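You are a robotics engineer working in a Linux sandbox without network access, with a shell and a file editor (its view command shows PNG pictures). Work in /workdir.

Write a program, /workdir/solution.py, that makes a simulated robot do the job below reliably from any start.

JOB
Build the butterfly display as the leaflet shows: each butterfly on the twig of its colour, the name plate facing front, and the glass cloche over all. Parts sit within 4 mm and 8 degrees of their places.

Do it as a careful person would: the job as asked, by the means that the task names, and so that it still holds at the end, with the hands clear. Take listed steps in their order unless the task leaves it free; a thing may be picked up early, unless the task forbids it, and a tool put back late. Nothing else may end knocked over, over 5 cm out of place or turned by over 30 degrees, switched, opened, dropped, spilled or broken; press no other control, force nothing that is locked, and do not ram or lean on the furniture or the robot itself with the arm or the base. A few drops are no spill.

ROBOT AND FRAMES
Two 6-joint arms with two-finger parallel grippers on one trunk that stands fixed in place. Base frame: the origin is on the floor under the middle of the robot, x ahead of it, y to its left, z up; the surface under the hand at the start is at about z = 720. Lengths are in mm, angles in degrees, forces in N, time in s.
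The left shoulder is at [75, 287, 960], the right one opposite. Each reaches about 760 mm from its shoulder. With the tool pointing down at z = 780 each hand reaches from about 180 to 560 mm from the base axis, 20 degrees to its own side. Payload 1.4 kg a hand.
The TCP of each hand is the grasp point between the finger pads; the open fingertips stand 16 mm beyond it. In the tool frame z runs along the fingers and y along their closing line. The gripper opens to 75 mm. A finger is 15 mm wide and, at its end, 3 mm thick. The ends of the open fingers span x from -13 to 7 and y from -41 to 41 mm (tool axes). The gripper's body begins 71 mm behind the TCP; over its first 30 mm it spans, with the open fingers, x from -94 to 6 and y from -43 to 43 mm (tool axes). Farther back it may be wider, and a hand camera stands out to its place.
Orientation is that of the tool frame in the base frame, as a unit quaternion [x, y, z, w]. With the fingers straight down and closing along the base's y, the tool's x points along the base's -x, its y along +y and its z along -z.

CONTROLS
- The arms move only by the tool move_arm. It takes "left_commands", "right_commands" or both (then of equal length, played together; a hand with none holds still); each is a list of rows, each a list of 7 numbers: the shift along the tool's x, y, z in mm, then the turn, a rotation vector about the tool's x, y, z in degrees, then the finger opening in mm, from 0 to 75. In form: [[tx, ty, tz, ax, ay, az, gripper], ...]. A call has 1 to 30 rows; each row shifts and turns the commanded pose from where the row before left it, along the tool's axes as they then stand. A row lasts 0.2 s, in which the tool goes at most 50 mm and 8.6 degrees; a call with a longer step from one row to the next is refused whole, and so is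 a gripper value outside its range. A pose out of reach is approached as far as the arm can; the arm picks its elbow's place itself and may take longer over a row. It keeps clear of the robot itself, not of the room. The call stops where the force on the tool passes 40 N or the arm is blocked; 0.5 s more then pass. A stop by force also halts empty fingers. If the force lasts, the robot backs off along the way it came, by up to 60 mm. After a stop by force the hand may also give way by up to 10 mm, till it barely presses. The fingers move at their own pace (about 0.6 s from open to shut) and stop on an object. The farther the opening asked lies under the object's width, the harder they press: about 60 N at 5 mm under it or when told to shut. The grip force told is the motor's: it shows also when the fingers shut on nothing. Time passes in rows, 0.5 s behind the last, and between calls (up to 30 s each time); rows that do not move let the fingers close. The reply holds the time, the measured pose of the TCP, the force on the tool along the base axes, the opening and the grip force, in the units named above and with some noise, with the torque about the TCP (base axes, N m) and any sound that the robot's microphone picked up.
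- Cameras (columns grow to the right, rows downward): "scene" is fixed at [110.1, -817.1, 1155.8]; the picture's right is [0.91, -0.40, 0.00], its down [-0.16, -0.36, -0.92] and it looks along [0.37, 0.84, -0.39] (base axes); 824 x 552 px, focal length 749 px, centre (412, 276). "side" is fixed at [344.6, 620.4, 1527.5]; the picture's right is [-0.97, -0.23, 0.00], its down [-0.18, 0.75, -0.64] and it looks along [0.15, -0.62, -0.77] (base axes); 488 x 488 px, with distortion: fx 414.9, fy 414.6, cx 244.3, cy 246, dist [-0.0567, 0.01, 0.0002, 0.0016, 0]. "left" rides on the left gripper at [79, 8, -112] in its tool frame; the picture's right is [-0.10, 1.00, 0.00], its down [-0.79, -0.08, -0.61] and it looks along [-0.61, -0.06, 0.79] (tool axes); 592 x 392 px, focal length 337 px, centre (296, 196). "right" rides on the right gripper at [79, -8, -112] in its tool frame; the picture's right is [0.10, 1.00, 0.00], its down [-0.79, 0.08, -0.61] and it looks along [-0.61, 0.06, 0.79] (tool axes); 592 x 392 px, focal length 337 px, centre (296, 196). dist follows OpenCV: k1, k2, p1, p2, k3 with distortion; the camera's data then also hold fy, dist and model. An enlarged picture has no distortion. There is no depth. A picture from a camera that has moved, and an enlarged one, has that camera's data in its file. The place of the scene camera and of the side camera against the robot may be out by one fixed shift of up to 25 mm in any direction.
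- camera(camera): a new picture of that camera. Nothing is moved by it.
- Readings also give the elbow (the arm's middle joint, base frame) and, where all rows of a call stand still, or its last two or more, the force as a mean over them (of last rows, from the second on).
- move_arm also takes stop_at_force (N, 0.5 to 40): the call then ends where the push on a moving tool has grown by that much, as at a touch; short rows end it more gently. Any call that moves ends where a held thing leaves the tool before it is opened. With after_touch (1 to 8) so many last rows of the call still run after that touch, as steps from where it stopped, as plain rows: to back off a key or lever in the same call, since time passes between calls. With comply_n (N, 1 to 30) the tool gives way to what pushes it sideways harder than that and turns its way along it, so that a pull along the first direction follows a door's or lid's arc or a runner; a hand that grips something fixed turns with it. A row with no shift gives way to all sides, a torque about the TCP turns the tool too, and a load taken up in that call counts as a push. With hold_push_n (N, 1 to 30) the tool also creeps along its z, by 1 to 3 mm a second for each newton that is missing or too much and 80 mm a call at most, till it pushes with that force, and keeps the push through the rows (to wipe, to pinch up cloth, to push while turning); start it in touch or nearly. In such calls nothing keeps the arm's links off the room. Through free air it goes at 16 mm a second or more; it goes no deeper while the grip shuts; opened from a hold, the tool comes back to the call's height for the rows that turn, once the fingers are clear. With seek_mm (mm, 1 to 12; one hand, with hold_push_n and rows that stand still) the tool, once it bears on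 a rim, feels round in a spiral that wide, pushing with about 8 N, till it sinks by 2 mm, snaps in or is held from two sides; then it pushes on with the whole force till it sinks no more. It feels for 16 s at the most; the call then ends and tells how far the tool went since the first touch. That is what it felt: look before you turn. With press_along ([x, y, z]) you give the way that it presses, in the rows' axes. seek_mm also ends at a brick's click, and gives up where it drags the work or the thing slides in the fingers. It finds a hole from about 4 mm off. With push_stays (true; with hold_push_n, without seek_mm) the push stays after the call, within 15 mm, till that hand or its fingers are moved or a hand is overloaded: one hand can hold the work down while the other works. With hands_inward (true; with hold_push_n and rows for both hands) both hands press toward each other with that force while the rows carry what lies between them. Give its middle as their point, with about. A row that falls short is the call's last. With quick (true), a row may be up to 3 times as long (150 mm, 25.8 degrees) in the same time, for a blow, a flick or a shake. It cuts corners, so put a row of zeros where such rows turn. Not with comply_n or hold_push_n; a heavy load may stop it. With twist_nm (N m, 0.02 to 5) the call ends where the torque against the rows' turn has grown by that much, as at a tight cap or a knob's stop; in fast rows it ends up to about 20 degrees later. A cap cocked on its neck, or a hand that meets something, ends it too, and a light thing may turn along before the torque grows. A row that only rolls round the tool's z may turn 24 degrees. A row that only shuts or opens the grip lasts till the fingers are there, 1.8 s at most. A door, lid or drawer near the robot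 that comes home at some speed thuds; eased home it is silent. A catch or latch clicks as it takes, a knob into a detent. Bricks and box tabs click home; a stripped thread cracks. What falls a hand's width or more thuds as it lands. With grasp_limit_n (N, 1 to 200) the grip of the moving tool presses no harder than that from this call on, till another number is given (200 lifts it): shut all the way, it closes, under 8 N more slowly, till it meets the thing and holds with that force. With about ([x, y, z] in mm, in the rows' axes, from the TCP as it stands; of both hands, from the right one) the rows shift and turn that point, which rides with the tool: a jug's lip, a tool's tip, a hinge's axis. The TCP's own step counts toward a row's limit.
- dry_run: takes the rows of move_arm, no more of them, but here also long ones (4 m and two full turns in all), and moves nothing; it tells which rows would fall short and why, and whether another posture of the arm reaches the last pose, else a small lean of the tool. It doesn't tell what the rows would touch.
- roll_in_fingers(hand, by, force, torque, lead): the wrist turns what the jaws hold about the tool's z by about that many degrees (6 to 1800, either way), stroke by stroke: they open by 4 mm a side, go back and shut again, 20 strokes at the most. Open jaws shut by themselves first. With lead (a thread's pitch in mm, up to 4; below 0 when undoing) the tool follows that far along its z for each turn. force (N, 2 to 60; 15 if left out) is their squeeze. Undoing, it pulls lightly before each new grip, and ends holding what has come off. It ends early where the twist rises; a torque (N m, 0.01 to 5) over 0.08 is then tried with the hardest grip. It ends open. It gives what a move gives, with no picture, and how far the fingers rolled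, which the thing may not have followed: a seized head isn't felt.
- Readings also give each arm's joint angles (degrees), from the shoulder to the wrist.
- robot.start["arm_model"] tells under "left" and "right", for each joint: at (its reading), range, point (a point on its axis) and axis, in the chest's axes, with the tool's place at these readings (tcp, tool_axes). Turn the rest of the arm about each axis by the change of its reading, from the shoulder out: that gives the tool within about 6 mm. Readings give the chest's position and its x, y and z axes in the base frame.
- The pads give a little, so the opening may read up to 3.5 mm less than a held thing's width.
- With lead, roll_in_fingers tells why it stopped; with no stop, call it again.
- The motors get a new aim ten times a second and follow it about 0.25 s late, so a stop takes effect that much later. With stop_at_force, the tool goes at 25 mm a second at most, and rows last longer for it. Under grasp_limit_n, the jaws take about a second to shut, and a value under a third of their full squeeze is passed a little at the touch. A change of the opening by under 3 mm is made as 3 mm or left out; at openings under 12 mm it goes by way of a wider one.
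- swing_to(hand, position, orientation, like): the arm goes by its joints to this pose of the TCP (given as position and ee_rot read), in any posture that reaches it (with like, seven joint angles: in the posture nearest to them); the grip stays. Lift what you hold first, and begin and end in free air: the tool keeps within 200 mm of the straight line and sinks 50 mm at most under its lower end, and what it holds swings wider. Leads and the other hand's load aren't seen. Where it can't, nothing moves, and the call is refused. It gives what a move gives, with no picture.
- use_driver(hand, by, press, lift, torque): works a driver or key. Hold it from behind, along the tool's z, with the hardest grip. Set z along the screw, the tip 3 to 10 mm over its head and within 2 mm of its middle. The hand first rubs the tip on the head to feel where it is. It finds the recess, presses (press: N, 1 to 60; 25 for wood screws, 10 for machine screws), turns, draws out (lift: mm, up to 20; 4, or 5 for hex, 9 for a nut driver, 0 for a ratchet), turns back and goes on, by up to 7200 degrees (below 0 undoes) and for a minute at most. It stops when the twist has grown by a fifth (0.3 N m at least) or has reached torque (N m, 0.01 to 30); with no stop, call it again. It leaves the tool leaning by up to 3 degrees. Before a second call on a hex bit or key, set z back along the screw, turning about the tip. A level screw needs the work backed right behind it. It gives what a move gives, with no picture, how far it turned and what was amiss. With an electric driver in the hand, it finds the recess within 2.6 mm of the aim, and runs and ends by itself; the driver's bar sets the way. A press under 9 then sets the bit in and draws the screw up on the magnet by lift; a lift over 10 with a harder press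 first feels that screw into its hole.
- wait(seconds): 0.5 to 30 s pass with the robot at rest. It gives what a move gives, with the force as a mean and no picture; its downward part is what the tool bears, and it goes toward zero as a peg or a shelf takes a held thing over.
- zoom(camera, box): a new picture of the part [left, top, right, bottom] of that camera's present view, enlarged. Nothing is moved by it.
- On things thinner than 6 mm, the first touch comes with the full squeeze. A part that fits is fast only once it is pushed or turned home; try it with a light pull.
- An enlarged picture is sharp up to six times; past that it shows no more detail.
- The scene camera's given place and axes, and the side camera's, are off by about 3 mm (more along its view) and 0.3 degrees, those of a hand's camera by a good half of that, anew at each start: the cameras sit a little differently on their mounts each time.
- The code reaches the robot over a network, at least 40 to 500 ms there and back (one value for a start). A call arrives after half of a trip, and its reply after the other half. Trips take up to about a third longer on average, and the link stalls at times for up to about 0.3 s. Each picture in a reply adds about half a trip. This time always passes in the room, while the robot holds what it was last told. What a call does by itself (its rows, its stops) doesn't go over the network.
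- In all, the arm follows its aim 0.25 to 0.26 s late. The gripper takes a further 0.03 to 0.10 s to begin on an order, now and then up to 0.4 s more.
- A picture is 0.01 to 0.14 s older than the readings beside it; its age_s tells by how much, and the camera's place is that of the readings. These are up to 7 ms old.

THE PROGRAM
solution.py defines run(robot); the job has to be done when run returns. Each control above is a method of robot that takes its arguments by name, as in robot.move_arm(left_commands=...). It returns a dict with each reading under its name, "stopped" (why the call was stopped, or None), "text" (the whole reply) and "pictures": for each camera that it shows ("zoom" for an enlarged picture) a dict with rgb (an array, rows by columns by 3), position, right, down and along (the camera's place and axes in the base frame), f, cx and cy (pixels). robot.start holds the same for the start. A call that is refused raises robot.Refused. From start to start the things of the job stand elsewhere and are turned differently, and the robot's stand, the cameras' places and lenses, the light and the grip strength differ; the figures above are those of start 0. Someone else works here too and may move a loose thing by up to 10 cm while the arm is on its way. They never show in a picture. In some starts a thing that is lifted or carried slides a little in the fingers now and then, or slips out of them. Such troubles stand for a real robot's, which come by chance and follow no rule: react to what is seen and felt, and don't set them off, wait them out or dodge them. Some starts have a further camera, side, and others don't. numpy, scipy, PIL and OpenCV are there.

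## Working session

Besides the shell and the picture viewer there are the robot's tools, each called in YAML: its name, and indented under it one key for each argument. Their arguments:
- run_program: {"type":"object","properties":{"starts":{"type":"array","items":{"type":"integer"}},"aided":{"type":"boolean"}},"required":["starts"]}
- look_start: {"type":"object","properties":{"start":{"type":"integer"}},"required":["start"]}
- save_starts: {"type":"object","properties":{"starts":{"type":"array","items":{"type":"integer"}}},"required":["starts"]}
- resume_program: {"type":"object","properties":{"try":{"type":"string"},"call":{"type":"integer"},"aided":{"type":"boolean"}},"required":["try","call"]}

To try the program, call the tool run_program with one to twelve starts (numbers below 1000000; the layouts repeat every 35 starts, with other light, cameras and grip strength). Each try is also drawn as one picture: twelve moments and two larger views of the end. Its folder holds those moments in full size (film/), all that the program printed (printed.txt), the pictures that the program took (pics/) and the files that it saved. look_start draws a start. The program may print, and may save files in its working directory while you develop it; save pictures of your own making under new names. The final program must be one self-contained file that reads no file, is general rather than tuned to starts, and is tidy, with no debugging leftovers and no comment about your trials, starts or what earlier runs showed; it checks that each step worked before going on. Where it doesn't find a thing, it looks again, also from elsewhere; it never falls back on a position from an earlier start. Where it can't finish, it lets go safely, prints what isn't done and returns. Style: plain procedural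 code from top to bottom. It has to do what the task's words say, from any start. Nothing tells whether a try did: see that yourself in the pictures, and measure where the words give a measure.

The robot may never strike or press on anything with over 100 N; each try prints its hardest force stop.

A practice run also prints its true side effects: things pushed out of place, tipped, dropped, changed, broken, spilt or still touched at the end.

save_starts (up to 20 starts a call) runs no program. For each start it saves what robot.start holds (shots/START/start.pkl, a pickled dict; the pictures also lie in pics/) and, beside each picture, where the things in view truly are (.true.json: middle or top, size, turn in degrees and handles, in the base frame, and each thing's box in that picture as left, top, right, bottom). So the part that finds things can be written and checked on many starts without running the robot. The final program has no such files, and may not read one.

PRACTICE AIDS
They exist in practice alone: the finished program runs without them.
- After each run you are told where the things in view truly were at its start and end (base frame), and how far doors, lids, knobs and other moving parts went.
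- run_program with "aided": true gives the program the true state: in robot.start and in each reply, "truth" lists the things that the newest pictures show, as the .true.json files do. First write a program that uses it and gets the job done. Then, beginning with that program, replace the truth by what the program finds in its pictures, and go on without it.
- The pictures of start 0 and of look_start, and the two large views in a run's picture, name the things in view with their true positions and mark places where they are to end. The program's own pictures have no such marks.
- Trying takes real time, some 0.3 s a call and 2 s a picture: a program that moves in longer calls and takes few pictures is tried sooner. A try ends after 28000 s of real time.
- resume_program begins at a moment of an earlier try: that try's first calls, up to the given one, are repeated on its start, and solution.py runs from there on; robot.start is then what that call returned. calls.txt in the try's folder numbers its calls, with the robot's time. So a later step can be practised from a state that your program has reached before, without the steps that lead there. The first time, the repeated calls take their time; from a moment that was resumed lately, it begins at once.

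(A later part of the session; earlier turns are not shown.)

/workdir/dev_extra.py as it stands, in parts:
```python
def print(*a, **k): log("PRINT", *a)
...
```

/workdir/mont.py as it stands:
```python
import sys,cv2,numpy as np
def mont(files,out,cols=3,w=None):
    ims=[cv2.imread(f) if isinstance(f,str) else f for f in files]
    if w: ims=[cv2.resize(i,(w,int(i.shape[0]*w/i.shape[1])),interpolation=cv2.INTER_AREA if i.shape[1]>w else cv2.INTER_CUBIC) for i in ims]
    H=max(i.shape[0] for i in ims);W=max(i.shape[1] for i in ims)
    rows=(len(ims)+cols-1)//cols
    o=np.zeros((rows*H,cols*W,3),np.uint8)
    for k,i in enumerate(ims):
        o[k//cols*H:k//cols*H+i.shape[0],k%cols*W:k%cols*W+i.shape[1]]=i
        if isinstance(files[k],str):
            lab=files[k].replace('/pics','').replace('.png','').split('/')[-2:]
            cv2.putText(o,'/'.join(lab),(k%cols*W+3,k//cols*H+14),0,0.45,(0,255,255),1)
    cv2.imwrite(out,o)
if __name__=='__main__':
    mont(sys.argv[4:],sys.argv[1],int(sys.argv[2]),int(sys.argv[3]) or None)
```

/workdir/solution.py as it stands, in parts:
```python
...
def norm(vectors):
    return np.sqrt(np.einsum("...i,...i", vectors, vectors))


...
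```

run_program:
  starts: [2008,2009,2010,2011,2012]

```text
start 2008: the program ran to its end; ended at 1589 s after 908 calls; force stops 0; side effects: none; picture: runs/070_start2008/film.png
truly, at the start (base frame, mm): round cloche base middle [466.0, -101.0, 747.0], turned -90.0 degrees; lower branch middle [420.0, 66.0, 753.0], turned -179.0 degrees; blue butterfly middle [445.0, -361.0, 763.0], turned -90.0 degrees; orange butterfly middle [520.0, -392.0, 763.0], turned -90.0 degrees; white butterfly middle [370.0, -406.0, 763.0], turned -90.0 degrees; green butterfly middle [520.0, -242.0, 763.0], turned -90.0 degrees; upper branch middle [603.0, 76.0, 755.0], turned 28.0 degrees; yellow butterfly middle [370.0, -481.0, 763.0], turned -90.0 degrees; red butterfly middle [520.0, -317.0, 763.0], turned -90.0 degrees; pink butterfly middle [370.0, -331.0, 763.0], turned -90.0 degrees; teal butterfly middle [445.0, -436.0, 763.0], turned -90.0 degrees; purple butterfly middle [445.0, -286.0, 763.0], turned -90.0 degrees; snail shell middle [326.0, 310.0, 744.0], turned -171.0 degrees; toadstool middle [480.0, 377.0, 741.0], turned -151.0 degrees; fir cone middle [331.0, 159.0, 751.0], turned -156.0 degrees; butterfly name plate middle [326.0, -101.0, 748.0], turned -90.0 degrees
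truly, at the end (base frame, mm): round cloche base middle [466.0, -101.0, 747.0], turned -90.0 degrees; lower branch middle [486.0, -101.0, 784.0], turned -91.0 degrees; blue butterfly middle [472.0, -49.0, 816.0], turned -92.0 degrees; orange butterfly middle [469.0, -153.0, 816.0], turned -90.0 degrees; white butterfly middle [510.0, -76.0, 816.0], turned -91.0 degrees; green butterfly middle [510.0, -127.0, 816.0], turned -91.0 degrees; upper branch middle [467.0, -101.0, 837.0], turned -91.0 degrees; yellow butterfly middle [443.0, -71.0, 870.0], turned -91.0 degrees; red butterfly middle [442.0, -130.0, 870.0], turned -90.0 degrees; pink butterfly middle [493.0, -67.0, 870.0], turned -90.0 degrees; teal butterfly middle [490.0, -134.0, 870.0], turned -91.0 degrees; purple butterfly middle [470.0, -101.0, 889.0], turned -91.0 degrees; snail shell middle [432.0, -101.0, 773.0], turned -13.0 degrees; toadstool middle [432.0, -58.0, 778.0], turned -151.0 degrees; fir cone middle [431.0, -144.0, 779.0], turned 147.0 degrees; butterfly name plate middle [406.0, -101.0, 771.0], turned -90.0 degrees
snail: it has turned in the fingers; trying again
The display is complete.

start 2009: the program ran to its end; ended at 1323 s after 867 calls; force stops 0; side effects: none; picture: runs/070_start2009/film.png
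truly, at the start (base frame, mm): round cloche base middle [422.0, -100.0, 747.0], turned -90.0 degrees; lower branch middle [353.0, 90.0, 765.0], turned -90.0 degrees; blue butterfly middle [402.0, -360.0, 763.0], turned -90.0 degrees; orange butterfly middle [477.0, -390.0, 763.0], turned -90.0 degrees; white butterfly middle [327.0, -405.0, 763.0], turned -90.0 degrees; green butterfly middle [477.0, -240.0, 763.0], turned -90.0 degrees; upper branch middle [560.0, 96.0, 764.0], turned -104.0 degrees; yellow butterfly middle [327.0, -480.0, 763.0], turned -90.0 degrees; red butterfly middle [477.0, -315.0, 763.0], turned -90.0 degrees; pink butterfly middle [327.0, -330.0, 763.0], turned -90.0 degrees; teal butterfly middle [402.0, -435.0, 763.0], turned -90.0 degrees; purple butterfly middle [402.0, -285.0, 763.0], turned -90.0 degrees; snail shell middle [349.0, 180.0, 744.0], turned -177.0 degrees; toadstool middle [326.0, 427.0, 729.0], turned -167.0 degrees; fir cone middle [274.0, 125.0, 751.0], turned 148.0 degrees; butterfly name plate middle [282.0, -100.0, 748.0], turned -90.0 degrees
truly, at the end (base frame, mm): round cloche base middle [422.0, -100.0, 747.0], turned -90.0 degrees; lower branch middle [442.0, -100.0, 784.0], turned -91.0 degrees; blue butterfly middle [428.0, -49.0, 816.0], turned -92.0 degrees; orange butterfly middle [424.0, -151.0, 816.0], turned -91.0 degrees; white butterfly middle [468.0, -74.0, 816.0], turned -91.0 degrees; green butterfly middle [465.0, -125.0, 816.0], turned -90.0 degrees; upper branch middle [423.0, -100.0, 837.0], turned -90.0 degrees; yellow butterfly middle [400.0, -70.0, 870.0], turned -91.0 degrees; red butterfly middle [399.0, -130.0, 870.0], turned -89.0 degrees; pink butterfly middle [447.0, -68.0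, 870.0], turned -90.0 degrees; teal butterfly middle [449.0, -134.0, 870.0], turned -90.0 degrees; purple butterfly middle [427.0, -99.0, 889.0], turned -90.0 degrees; snail shell middle [388.0, -100.0, 773.0], turned 156.0 degrees; toadstool middle [388.0, -57.0, 778.0], turned -15.0 degrees; fir cone middle [388.0, -143.0, 779.0], turned -2.0 degrees; butterfly name plate middle [362.0, -101.0, 771.0], turned -90.0 degrees
The display is complete.

start 2010: the program ran to its end; ended at 1546 s after 896 calls; force stops 0; side effects: none; picture: runs/070_start2010/film.png
truly, at the start (base frame, mm): round cloche base middle [472.0, -100.0, 747.0], turned -90.0 degrees; lower branch middle [417.0, 105.0, 754.0], turned 94.0 degrees; blue butterfly middle [452.0, -360.0, 763.0], turned -90.0 degrees; orange butterfly middle [527.0, -390.0, 763.0], turned -90.0 degrees; white butterfly middle [377.0, -405.0, 763.0], turned -90.0 degrees; green butterfly middle [527.0, -240.0, 763.0], turned -90.0 degrees; upper branch middle [312.0, 103.0, 764.0], turned 95.0 degrees; yellow butterfly middle [377.0, -480.0, 763.0], turned -90.0 degrees; red butterfly middle [527.0, -315.0, 763.0], turned -90.0 degrees; pink butterfly middle [377.0, -330.0, 763.0], turned -90.0 degrees; teal butterfly middle [452.0, -435.0, 763.0], turned -90.0 degrees; purple butterfly middle [452.0, -285.0, 763.0], turned -90.0 degrees; snail shell middle [335.0, 209.0, 744.0], turned -10.0 degrees; toadstool middle [321.0, 289.0, 750.0], turned -163.0 degrees; fir cone middle [418.0, 231.0, 739.0], turned -75.0 degrees; butterfly name plate middle [332.0, -100.0, 748.0], turned -90.0 degrees
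truly, at the end (base frame, mm): round cloche base middle [472.0, -100.0, 747.0], turned -90.0 degrees; lower branch middle [492.0, -100.0, 784.0], turned -90.0 degrees; blue butterfly middle [474.0, -48.0, 816.0], turned -90.0 degrees; orange butterfly middle [476.0, -154.0, 816.0], turned -90.0 degrees; white butterfly middle [516.0, -74.0, 816.0], turned -90.0 degrees; green butterfly middle [516.0, -127.0, 816.0], turned -90.0 degrees; upper branch middle [473.0, -101.0, 837.0], turned -90.0 degrees; yellow butterfly middle [448.0, -71.0, 870.0], turned -90.0 degrees; red butterfly middle [450.0, -130.0, 870.0], turned -89.0 degrees; pink butterfly middle [497.0, -65.0, 870.0], turned -89.0 degrees; teal butterfly middle [499.0, -133.0, 870.0], turned -91.0 degrees; purple butterfly middle [478.0, -101.0, 889.0], turned -90.0 degrees; snail shell middle [438.0, -100.0, 773.0], turned -60.0 degrees; toadstool middle [438.0, -57.0, 778.0], turned 142.0 degrees; fir cone middle [438.0, -143.0, 779.0], turned -165.0 degrees; butterfly name plate middle [413.0, -100.0, 771.0], turned -90.0 degrees
The display is complete.

start 2011: the program ran to its end; ended at 1259 s after 891 calls; force stops 0; side effects: none; picture: runs/070_start2011/film.png
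truly, at the start (base frame, mm): round cloche base middle [478.0, -54.0, 747.0], turned -90.0 degrees; lower branch middle [409.0, 136.0, 765.0], turned -90.0 degrees; blue butterfly middle [458.0, -314.0, 763.0], turned -90.0 degrees; orange butterfly middle [533.0, -344.0, 763.0], turned -90.0 degrees; white butterfly middle [383.0, -359.0, 763.0], turned -90.0 degrees; green butterfly middle [533.0, -194.0, 763.0], turned -90.0 degrees; upper branch middle [550.0, 126.0, 768.0], turned -90.0 degrees; yellow butterfly middle [383.0, -434.0, 763.0], turned -90.0 degrees; red butterfly middle [533.0, -269.0, 763.0], turned -90.0 degrees; pink butterfly middle [383.0, -284.0, 763.0], turned -90.0 degrees; teal butterfly middle [458.0, -389.0, 763.0], turned -90.0 degrees; purple butterfly middle [458.0, -239.0, 763.0], turned -90.0 degrees; snail shell middle [376.0, 416.0, 735.0], turned -12.0 degrees; toadstool middle [338.0, 197.0, 750.0], turned 72.0 degrees; fir cone middle [339.0, 406.0, 742.0], turned 27.0 degrees; butterfly name plate middle [338.0, -54.0, 748.0], turned -90.0 degrees
truly, at the end (base frame, mm): round cloche base middle [478.0, -54.0, 747.0], turned -90.0 degrees; lower branch middle [498.0, -55.0, 784.0], turned -90.0 degrees; blue butterfly middle [481.0, -3.0, 816.0], turned -93.0 degrees; orange butterfly middle [482.0, -108.0, 816.0], turned -91.0 degrees; white butterfly middle [521.0, -30.0, 816.0], turned -91.0 degrees; green butterfly middle [524.0, -79.0, 816.0], turned -91.0 degrees; upper branch middle [479.0, -55.0, 837.0], turned -89.0 degrees; yellow butterfly middle [456.0, -24.0, 870.0], turned -94.0 degrees; red butterfly middle [456.0, -84.0, 870.0], turned -89.0 degrees; pink butterfly middle [502.0, -20.0, 870.0],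 turned -90.0 degrees; teal butterfly middle [504.0, -89.0, 870.0], turned -90.0 degrees; purple butterfly middle [482.0, -56.0, 889.0], turned -89.0 degrees; snail shell middle [444.0, -55.0, 773.0], turned -44.0 degrees; toadstool middle [444.0, -11.0, 778.0], turned 77.0 degrees; fir cone middle [444.0, -97.0, 779.0], turned 66.0 degrees; butterfly name plate middle [419.0, -54.0, 771.0], turned -90.0 degrees
fir cone: it does not go in; trying again
orange butterfly: it does not go in; trying again
The display is complete.

start 2012: the program ran to its end; ended at 1629 s after 951 calls; force stops 0; side effects: none; picture: runs/070_start2012/film.png
truly, at the start (base frame, mm): round cloche base middle [522.0, 0.0, 747.0], turned -90.0 degrees; lower branch middle [387.0, 172.0, 750.0], turned -84.0 degrees; blue butterfly middle [502.0, -260.0, 763.0], turned -90.0 degrees; orange butterfly middle [577.0, -290.0, 763.0], turned -90.0 degrees; white butterfly middle [427.0, -305.0, 763.0], turned -90.0 degrees; green butterfly middle [577.0, -140.0, 763.0], turned -90.0 degrees; upper branch middle [641.0, 180.0, 764.0], turned -131.0 degrees; yellow butterfly middle [427.0, -380.0, 763.0], turned -90.0 degrees; red butterfly middle [577.0, -215.0, 763.0], turned -90.0 degrees; pink butterfly middle [427.0, -230.0, 763.0], turned -90.0 degrees; teal butterfly middle [502.0, -335.0, 763.0], turned -90.0 degrees; purple butterfly middle [502.0, -185.0, 763.0], turned -90.0 degrees; snail shell middle [497.0, 208.0, 744.0], turned -55.0 degrees; toadstool middle [511.0, 484.0, 741.0], turned 115.0 degrees; fir cone middle [377.0, 342.0, 751.0], turned 20.0 degrees; butterfly name plate middle [382.0, 0.0, 748.0], turned -90.0 degrees
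truly, at the end (base frame, mm): round cloche base middle [522.0, 0.0, 747.0], turned -90.0 degrees; lower branch middle [542.0, 0.0, 784.0], turned -90.0 degrees; blue butterfly middle [525.0, 54.0, 816.0], turned -90.0 degrees; orange butterfly middle [526.0, -51.0, 816.0], turned -88.0 degrees; white butterfly middle [565.0, 27.0, 816.0], turned -90.0 degrees; green butterfly middle [568.0, -24.0, 816.0], turned -87.0 degrees; upper branch middle [523.0, 0.0, 837.0], turned -89.0 degrees; yellow butterfly middle [500.0, 31.0, 870.0], turned -87.0 degrees; red butterfly middle [500.0, -30.0, 870.0], turned -90.0 degrees; pink butterfly middle [547.0, 35.0, 870.0], turned -91.0 degrees; teal butterfly middle [547.0, -31.0, 870.0], turned -90.0 degrees; purple butterfly middle [528.0, 0.0, 889.0], turned -88.0 degrees; snail shell middle [488.0, 0.0, 773.0], turned -35.0 degrees; toadstool middle [489.0, 43.0, 778.0], turned 109.0 degrees; fir cone middle [488.0, -43.0, 779.0], turned 20.0 degrees; butterfly name plate middle [462.0, 0.0, 771.0], turned -90.0 degrees
green butterfly: it does not go in; trying again
The display is complete.
```

```bash
cd /workdir && md5sum solution.py solution_final_0045.py && ls -d runs/07* && export OMP_NUM_THREADS=1 && cat ends.py && ls runs/070_start2008/film | tail -4
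```

```text
d5f6fb6ba5eed0e04c7c687beadc7686  solution.py
d5f6fb6ba5eed0e04c7c687beadc7686  solution_final_0045.py
runs/070_start2008
runs/070_start2009
runs/070_start2010
runs/070_start2011
runs/070_start2012
# ends.py RUN starts... : the large end views of each try
import cv2,sys,numpy as np
r=int(sys.argv[1]); ims=[]
for s in sys.argv[2:]:
    I=cv2.imread(f'/workdir/runs/{r:03d}_start{s}/film.png')[520:]; I=cv2.resize(I,None,fx=.62,fy=.62,interpolation=cv2.INTER_AREA); cv2.putText(I,s,(4,40),0,.7,(0,255,255),2); ims.append(I)
if len(ims)%2: ims.append(ims[0]*0)
cv2.imwrite('/workdir/v/a.png',np.vstack([np.hstack(ims[i:i+2]) for i in range(0,len(ims),2)]))
08_957s.png
09_1120s.png
10_1388s.png
11_1589s.png
```

```bash
cd /workdir && python3 mont.py v/a.png 3 600 $(for s in 2008 2009 2010 2011 2012; do ls runs/070_start$s/film/11_*.png; done)
```

```text
(no output)
```

View /workdir/v/a.png

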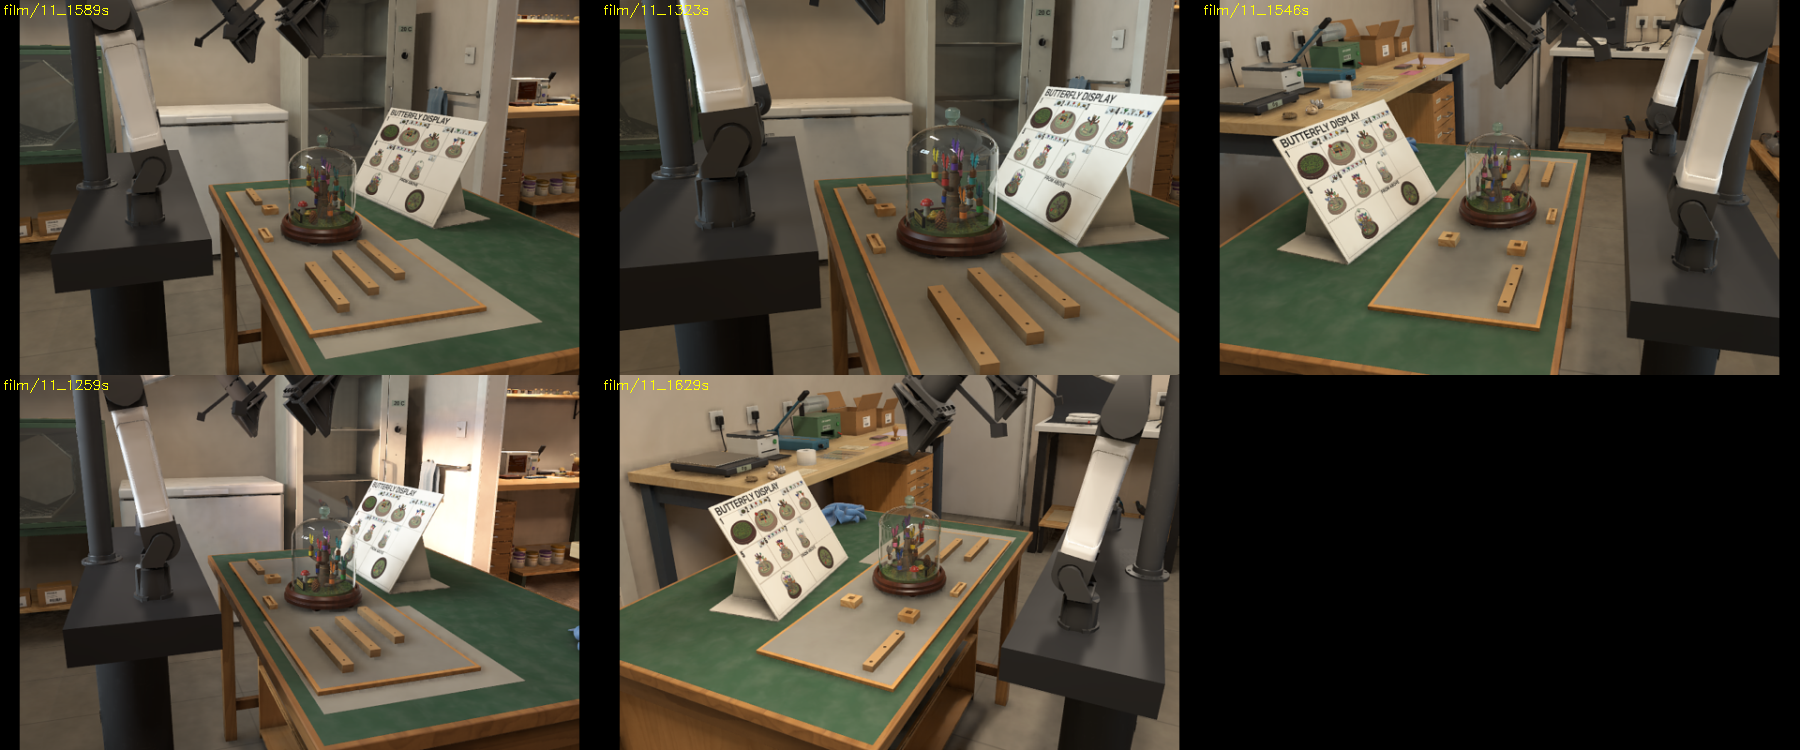

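run_program:
  starts: [2013,2014,2015,2016,2017]

```text
start 2013: the program ran to its end; ended at 1759 s after 1214 calls; force stops 0; side effects: none; picture: runs/071_start2013/film.png
truly, at the start (base frame, mm): round cloche base middle [563.0, -52.0, 747.0], turned -89.0 degrees; lower branch middle [564.0, 128.0, 759.0], turned -88.0 degrees; blue butterfly middle [547.0, -312.0, 763.0], turned -89.0 degrees; orange butterfly middle [622.0, -341.0, 763.0], turned -89.0 degrees; white butterfly middle [472.0, -358.0, 763.0], turned -89.0 degrees; green butterfly middle [620.0, -191.0, 763.0], turned -89.0 degrees; upper branch middle [397.0, 227.0, 764.0], turned -87.0 degrees; yellow butterfly middle [473.0, -433.0, 763.0], turned -89.0 degrees; red butterfly middle [621.0, -266.0, 763.0], turned -89.0 degrees; pink butterfly middle [471.0, -283.0, 763.0], turned -89.0 degrees; teal butterfly middle [548.0, -387.0, 763.0], turned -89.0 degrees; purple butterfly middle [546.0, -237.0, 763.0], turned -89.0 degrees; snail shell middle [486.0, 306.0, 744.0], turned 79.0 degrees; toadstool middle [572.0, 417.0, 741.0], turned -112.0 degrees; fir cone middle [528.0, 423.0, 742.0], turned -108.0 degrees; butterfly name plate middle [423.0, -54.0, 748.0], turned -89.0 degrees
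truly, at the end (base frame, mm): round cloche base middle [563.0, -52.0, 747.0], turned -89.0 degrees; lower branch middle [583.0, -52.0, 784.0], turned -89.0 degrees; blue butterfly middle [567.0, 1.0, 816.0], turned -89.0 degrees; orange butterfly middle [567.0, -106.0, 816.0], turned -87.0 degrees; white butterfly middle [606.0, -28.0, 816.0], turned -90.0 degrees; green butterfly middle [607.0, -77.0, 816.0], turned -87.0 degrees; upper branch middle [564.0, -52.0, 837.0], turned -88.0 degrees; yellow butterfly middle [540.0, -25.0, 870.0], turned -85.0 degrees; red butterfly middle [543.0, -83.0, 870.0], turned -86.0 degrees; pink butterfly middle [588.0, -19.0, 870.0], turned -86.0 degrees; teal butterfly middle [591.0, -84.0, 870.0], turned -85.0 degrees; purple butterfly middle [568.0, -53.0, 889.0], turned -91.0 degrees; snail shell middle [530.0, -53.0, 773.0], turned 63.0 degrees; toadstool middle [529.0, -10.0, 778.0], turned -84.0 degrees; fir cone middle [530.0, -95.0, 779.0], turned -106.0 degrees; butterfly name plate middle [503.0, -52.0, 771.0], turned -90.0 degrees
lower branch: it does not sit in the fingers as expected; trying again
orange butterfly: it does not go in; trying again
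white butterfly: there is no clear way for the left arm
The display is complete.

start 2014: the program ran to its end; ended at 1340 s after 878 calls; force stops 0; side effects: none; picture: runs/071_start2014/film.png
truly, at the start (base frame, mm): round cloche base middle [475.0, -57.0, 747.0], turned -92.0 degrees; lower branch middle [414.0, 136.0, 765.0], turned -92.0 degrees; blue butterfly middle [444.0, -316.0, 763.0], turned -92.0 degrees; orange butterfly middle [518.0, -349.0, 763.0], turned -92.0 degrees; white butterfly middle [367.0, -358.0, 763.0], turned -92.0 degrees; green butterfly middle [524.0, -199.0, 763.0], turned -92.0 degrees; upper branch middle [555.0, 120.0, 768.0], turned -92.0 degrees; yellow butterfly middle [364.0, -433.0, 763.0], turned -92.0 degrees; red butterfly middle [521.0, -274.0, 763.0], turned -92.0 degrees; pink butterfly middle [371.0, -283.0, 763.0], turned -92.0 degrees; teal butterfly middle [441.0, -391.0, 763.0], turned -92.0 degrees; purple butterfly middle [447.0, -241.0, 763.0], turned -92.0 degrees; snail shell middle [427.0, 309.0, 744.0], turned 160.0 degrees; toadstool middle [351.0, 345.0, 750.0], turned -178.0 degrees; fir cone middle [338.0, 253.0, 751.0], turned -90.0 degrees; butterfly name plate middle [335.0, -51.0, 748.0], turned -92.0 degrees
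truly, at the end (base frame, mm): round cloche base middle [475.0, -57.0, 747.0], turned -92.0 degrees; lower branch middle [495.0, -58.0, 784.0], turned -92.0 degrees; blue butterfly middle [481.0, -7.0, 816.0], turned -94.0 degrees; orange butterfly middle [477.0, -108.0, 816.0], turned -94.0 degrees; white butterfly middle [520.0, -32.0, 816.0], turned -92.0 degrees; green butterfly middle [518.0, -84.0, 816.0], turned -92.0 degrees; upper branch middle [475.0, -57.0, 837.0], turned -92.0 degrees; yellow butterfly middle [451.0, -27.0, 870.0], turned -93.0 degrees; red butterfly middle [452.0, -85.0, 870.0], turned -92.0 degrees; pink butterfly middle [500.0, -25.0, 870.0], turned -93.0 degrees; teal butterfly middle [497.0, -91.0, 870.0], turned -93.0 degrees; purple butterfly middle [480.0, -58.0, 889.0], turned -93.0 degrees; snail shell middle [441.0, -55.0, 773.0], turned 151.0 degrees; toadstool middle [443.0, -12.0, 778.0], turned 179.0 degrees; fir cone middle [439.0, -98.0, 779.0], turned -40.0 degrees; butterfly name plate middle [415.0, -55.0, 771.0], turned -92.0 degrees
lower branch: it does not go in; trying again
The display is complete.

start 2015: the program ran to its end; ended at 1432 s after 930 calls; force stops 0; side effects: none; picture: runs/071_start2015/film.png
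truly, at the start (base frame, mm): round cloche base middle [472.0, -100.0, 747.0], turned -90.0 degrees; lower branch middle [357.0, 91.0, 761.0], turned -59.0 degrees; blue butterfly middle [452.0, -360.0, 763.0], turned -90.0 degrees; orange butterfly middle [527.0, -390.0, 763.0], turned -90.0 degrees; white butterfly middle [377.0, -405.0, 763.0], turned -90.0 degrees; green butterfly middle [527.0, -240.0, 763.0], turned -90.0 degrees; upper branch middle [596.0, 73.0, 764.0], turned 110.0 degrees; yellow butterfly middle [377.0, -480.0, 763.0], turned -90.0 degrees; red butterfly middle [527.0, -315.0, 763.0], turned -90.0 degrees; pink butterfly middle [377.0, -330.0, 763.0], turned -90.0 degrees; teal butterfly middle [452.0, -435.0, 763.0], turned -90.0 degrees; purple butterfly middle [452.0, -285.0, 763.0], turned -90.0 degrees; snail shell middle [480.0, 113.0, 744.0], turned -99.0 degrees; toadstool middle [360.0, 381.0, 741.0], turned -157.0 degrees; fir cone middle [419.0, 264.0, 751.0], turned -176.0 degrees; butterfly name plate middle [332.0, -100.0, 748.0], turned -90.0 degrees
truly, at the end (base frame, mm): round cloche base middle [472.0, -100.0, 747.0], turned -90.0 degrees; lower branch middle [492.0, -100.0, 784.0], turned -90.0 degrees; blue butterfly middle [477.0, -49.0, 816.0], turned -91.0 degrees; orange butterfly middle [477.0, -152.0, 816.0], turned -90.0 degrees; white butterfly middle [517.0, -74.0, 816.0], turned -91.0 degrees; green butterfly middle [516.0, -126.0, 816.0], turned -88.0 degrees; upper branch middle [473.0, -100.0, 837.0], turned -89.0 degrees; yellow butterfly middle [450.0, -72.0, 870.0], turned -87.0 degrees; red butterfly middle [451.0, -130.0, 870.0], turned -90.0 degrees; pink butterfly middle [496.0, -67.0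, 870.0], turned -87.0 degrees; teal butterfly middle [497.0, -135.0, 870.0], turned -87.0 degrees; purple butterfly middle [476.0, -101.0, 889.0], turned -89.0 degrees; snail shell middle [438.0, -100.0, 773.0], turned -105.0 degrees; toadstool middle [438.0, -57.0, 778.0], turned -176.0 degrees; fir cone middle [438.0, -144.0, 779.0], turned 179.0 degrees; butterfly name plate middle [412.0, -100.0, 771.0], turned -90.0 degrees
red butterfly: it does not go in; trying again
The display is complete.

start 2016: the program ran to its end; ended at 1345 s after 904 calls; force stops 0; side effects: none; picture: runs/071_start2016/film.png
truly, at the start (base frame, mm): round cloche base middle [481.0, -42.0, 747.0], turned -90.0 degrees; lower branch middle [292.0, 132.0, 743.0], turned 99.0 degrees; blue butterfly middle [462.0, -302.0, 763.0], turned -90.0 degrees; orange butterfly middle [537.0, -332.0, 763.0], turned -90.0 degrees; white butterfly middle [387.0, -348.0, 763.0], turned -90.0 degrees; green butterfly middle [536.0, -182.0, 763.0], turned -90.0 degrees; upper branch middle [504.0, 132.0, 756.0], turned 6.0 degrees; yellow butterfly middle [387.0, -423.0, 763.0], turned -90.0 degrees; red butterfly middle [537.0, -257.0, 763.0], turned -90.0 degrees; pink butterfly middle [387.0, -273.0, 763.0], turned -90.0 degrees; teal butterfly middle [462.0, -377.0, 763.0], turned -90.0 degrees; purple butterfly middle [461.0, -227.0, 763.0], turned -90.0 degrees; snail shell middle [389.0, 436.0, 731.0], turned 172.0 degrees; toadstool middle [423.0, 283.0, 750.0], turned 115.0 degrees; fir cone middle [400.0, 183.0, 751.0], turned 118.0 degrees; butterfly name plate middle [341.0, -43.0, 748.0], turned -90.0 degrees
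truly, at the end (base frame, mm): round cloche base middle [481.0, -42.0, 747.0], turned -90.0 degrees; lower branch middle [501.0, -43.0, 784.0], turned -90.0 degrees; blue butterfly middle [486.0, 9.0, 816.0], turned -91.0 degrees; orange butterfly middle [486.0, -96.0, 816.0], turned -90.0 degrees; white butterfly middle [526.0, -17.0, 816.0], turned -90.0 degrees; green butterfly middle [526.0, -68.0, 816.0], turned -91.0 degrees; upper branch middle [482.0, -43.0, 837.0], turned -90.0 degrees; yellow butterfly middle [457.0, -15.0, 870.0], turned -91.0 degrees; red butterfly middle [457.0, -71.0, 870.0], turned -90.0 degrees; pink butterfly middle [508.0, -9.0, 870.0], turned -91.0 degrees; teal butterfly middle [507.0, -76.0, 870.0], turned -89.0 degrees; purple butterfly middle [484.0, -43.0, 889.0], turned -90.0 degrees; snail shell middle [447.0, -43.0, 773.0], turned 153.0 degrees; toadstool middle [447.0, 1.0, 778.0], turned 107.0 degrees; fir cone middle [447.0, -86.0, 779.0], turned 165.0 degrees; butterfly name plate middle [422.0, -43.0, 771.0], turned -89.0 degrees
cloche: it does not go in; trying again
The display is complete.

start 2017: the program ran to its end; ended at 1448 s after 977 calls; force stops 0; side effects: none; picture: runs/071_start2017/film.png
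truly, at the start (base frame, mm): round cloche base middle [472.0, -100.0, 747.0], turned -90.0 degrees; lower branch middle [305.0, 126.0, 746.0], turned 30.0 degrees; blue butterfly middle [452.0, -360.0, 763.0], turned -90.0 degrees; orange butterfly middle [527.0, -390.0, 763.0], turned -90.0 degrees; white butterfly middle [377.0, -405.0, 763.0], turned -90.0 degrees; green butterfly middle [527.0, -240.0, 763.0], turned -90.0 degrees; upper branch middle [599.0, 89.0, 764.0], turned 46.0 degrees; yellow butterfly middle [377.0, -480.0, 763.0], turned -90.0 degrees; red butterfly middle [527.0, -315.0, 763.0], turned -90.0 degrees; pink butterfly middle [377.0, -330.0, 763.0], turned -90.0 degrees; teal butterfly middle [452.0, -435.0, 763.0], turned -90.0 degrees; purple butterfly middle [452.0, -285.0, 763.0], turned -90.0 degrees; snail shell middle [273.0, 204.0, 731.0], turned 93.0 degrees; toadstool middle [432.0, 142.0, 750.0], turned 84.0 degrees; fir cone middle [439.0, 368.0, 742.0], turned 131.0 degrees; butterfly name plate middle [332.0, -100.0, 748.0], turned -90.0 degrees
truly, at the end (base frame, mm): round cloche base middle [472.0, -100.0, 747.0], turned -90.0 degrees; lower branch middle [492.0, -100.0, 784.0], turned -91.0 degrees; blue butterfly middle [476.0, -49.0, 816.0], turned -91.0 degrees; orange butterfly middle [475.0, -153.0, 816.0], turned -91.0 degrees; white butterfly middle [515.0, -74.0, 816.0], turned -92.0 degrees; green butterfly middle [517.0, -127.0, 816.0], turned -91.0 degrees; upper branch middle [473.0, -100.0, 837.0], turned -90.0 degrees; yellow butterfly middle [451.0, -70.0, 870.0], turned -94.0 degrees; red butterfly middle [449.0, -129.0, 870.0], turned -90.0 degrees; pink butterfly middle [496.0, -67.0, 870.0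], turned -90.0 degrees; teal butterfly middle [497.0, -135.0, 870.0], turned -91.0 degrees; purple butterfly middle [476.0, -99.0, 889.0], turned -90.0 degrees; snail shell middle [438.0, -100.0, 773.0], turned 173.0 degrees; toadstool middle [438.0, -57.0, 778.0], turned 124.0 degrees; fir cone middle [438.0, -143.0, 779.0], turned 120.0 degrees; butterfly name plate middle [413.0, -100.0, 771.0], turned -90.0 degrees
toadstool: it is no longer where it was
The display is complete.
```

```bash
cd /workdir && md5sum solution.py solution_final_0045.py runs/071_start2013/solution.py && python3 mont.py v/a.png 3 600 $(for s in 2013 2014 2015 2016 2017; do ls runs/071_start$s/film/11_*.png; done) && python3 - <<'EOF'
import numpy as np
# order: lower, blue, orange, white, green, upper, yellow, red, pink, teal, purple, snail, toadstool, cone, plate
N=np.array([(20,0),(4,52),(4,-52),(44.7,25.4),(44.7,-25.4),(1,0),(-22.8,29.7),(-22.8,-29.7),(25.2,33.9),(25.2,-33.9),(4,0),(-34,0),(-34,43),(-34,-43),(-59.6,0)])
D={2008:"466 -101 -90 486 -101 -91 472 -49 -92 469 -153 -90 510 -76 -91 510 -127 -91 467 -101 -91 443 -71 -91 442 -130 -90 493 -67 -90 490 -134 -91 470 -101 -91 432 -101 0 432 -58 0 431 -144 0 406 -101 -90",
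2009:"422 -100 -90 442 -100 -91 428 -49 -92 424 -151 -91 468 -74 -91 465 -125 -90 423 -100 -90 400 -70 -91 399 -130 -89 447 -68 -90 449 -134 -90 427 -99 -90 388 -100 0 388 -57 0 388 -143 0 362 -101 -90",
2010:"472 -100 -90 492 -100 -90 474 -48 -90 476 -154 -90 516 -74 -90 516 -127 -90 473 -101 -90 448 -71 -90 450 -130 -89 497 -65 -89 499 -133 -91 478 -101 -90 438 -100 0 438 -57 0 438 -143 0 413 -100 -90",
2011:"478 -54 -90 498 -55 -90 481 -3 -93 482 -108 -91 521 -30 -91 524 -79 -91 479 -55 -89 456 -24 -94 456 -84 -89 502 -20 -90 504 -89 -90 482 -56 -89 444 -55 0 444 -11 0 444 -97 0 419 -54 -90",
2012:"522 0 -90 542 0 -90 525 54 -90 526 -51 -88 565 27 -90 568 -24 -87 523 0 -89 500 31 -87 500 -30 -90 547 35 -91 547 -31 -90 528 0 -88 488 0 0 489 43 0 488 -43 0 462 0 -90",
2013:"563 -52 -89 583 -52 -89 567 1 -89 567 -106 -87 606 -28 -90 607 -77 -87 564 -52 -88 540 -25 -85 543 -83 -86 588 -19 -86 591 -84 -85 568 -53 -91 530 -53 0 529 -10 0 530 -95 0 503 -52 -90",
2014:"475 -57 -92 495 -58 -92 481 -7 -94 477 -108 -94 520 -32 -92 518 -84 -92 475 -57 -92 451 -27 -93 452 -85 -92 500 -25 -93 497 -91 -93 480 -58 -93 441 -55 0 443 -12 0 439 -98 0 415 -55 -92",
2015:"472 -100 -90 492 -100 -90 477 -49 -91 477 -152 -90 517 -74 -91 516 -126 -88 473 -100 -89 450 -72 -87 451 -130 -90 496 -67 -87 497 -135 -87 476 -101 -89 438 -100 0 438 -57 0 438 -144 0 412 -100 -90",
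2016:"481 -42 -90 501 -43 -90 486 9 -91 486 -96 -90 526 -17 -90 526 -68 -91 482 -43 -90 457 -15 -91 457 -71 -90 508 -9 -91 507 -76 -89 484 -43 -90 447 -43 0 447 1 0 447 -86 0 422 -43 -89",
2017:"472 -100 -90 492 -100 -91 476 -49 -91 475 -153 -91 515 -74 -92 517 -127 -91 473 -100 -90 451 -70 -94 449 -129 -90 496 -67 -90 497 -135 -91 476 -99 -90 438 -100 0 438 -57 0 438 -143 0 413 -100 -90"}
for s,t in D.items():
    a=np.array(t.split(),float).reshape(-1,3); b=a[0]; w=np.radians(b[2]+90); R=np.array([[np.cos(w),-np.sin(w)],[np.sin(w),np.cos(w)]])
    e=np.linalg.norm((a[1:,:2]-b[:2])@R-N,axis=1); y=np.abs(a[1:,2]-b[2]); y[11:14]=0
    print(s,'worst offset %.1f mm, worst turn %.0f deg'%(e.max(),y.max()))
EOF
```

```text
d5f6fb6ba5eed0e04c7c687beadc7686  solution.py
d5f6fb6ba5eed0e04c7c687beadc7686  solution_final_0045.py
d5f6fb6ba5eed0e04c7c687beadc7686  runs/071_start2013/solution.py
2008 worst offset 2.0 mm, worst turn 2 deg
2009 worst offset 2.2 mm, worst turn 2 deg
2010 worst offset 2.2 mm, worst turn 1 deg
2011 worst offset 2.2 mm, worst turn 4 deg
2012 worst offset 2.9 mm, worst turn 3 deg
2013 worst offset 2.6 mm, worst turn 4 deg
2014 worst offset 2.3 mm, worst turn 2 deg
2015 worst offset 1.9 mm, worst turn 3 deg
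2016 worst offset 3.0 mm, worst turn 1 deg
2017 worst offset 1.8 mm, worst turn 4 deg
```

View /workdir/v/a.png

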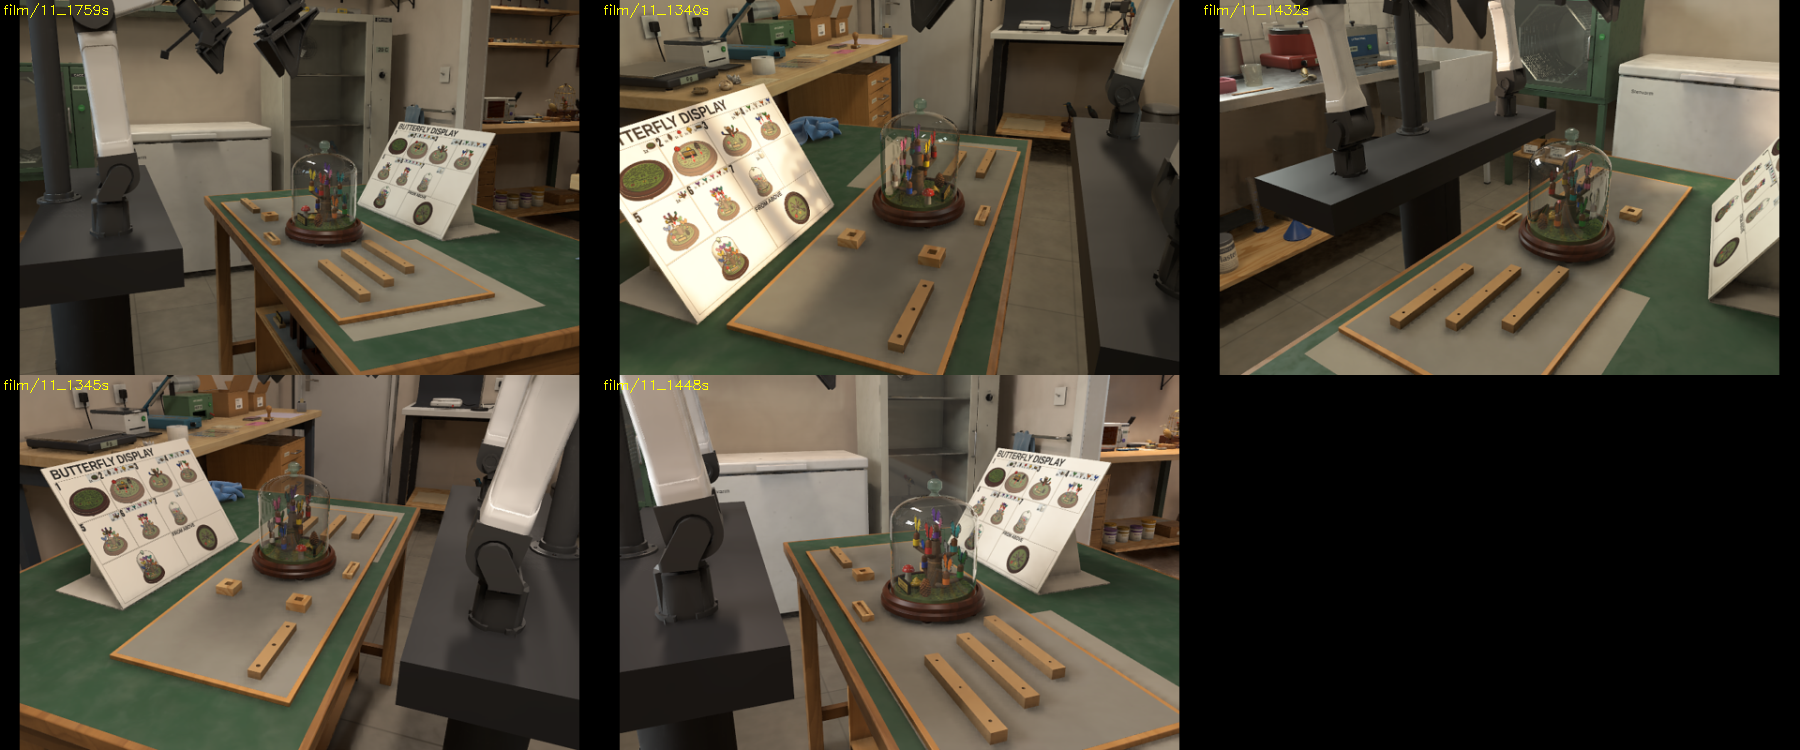

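```bash
cd /workdir && md5sum solution.py solution_final_0045.py && python3 -c "import ast;ast.parse(open('solution.py').read());print('parses')" && grep -nE "open\(|pickle|imwrite|\.save\(|truth|np\.load" solution.py | head
```

```text
d5f6fb6ba5eed0e04c7c687beadc7686  solution.py
d5f6fb6ba5eed0e04c7c687beadc7686  solution_final_0045.py
parses
```

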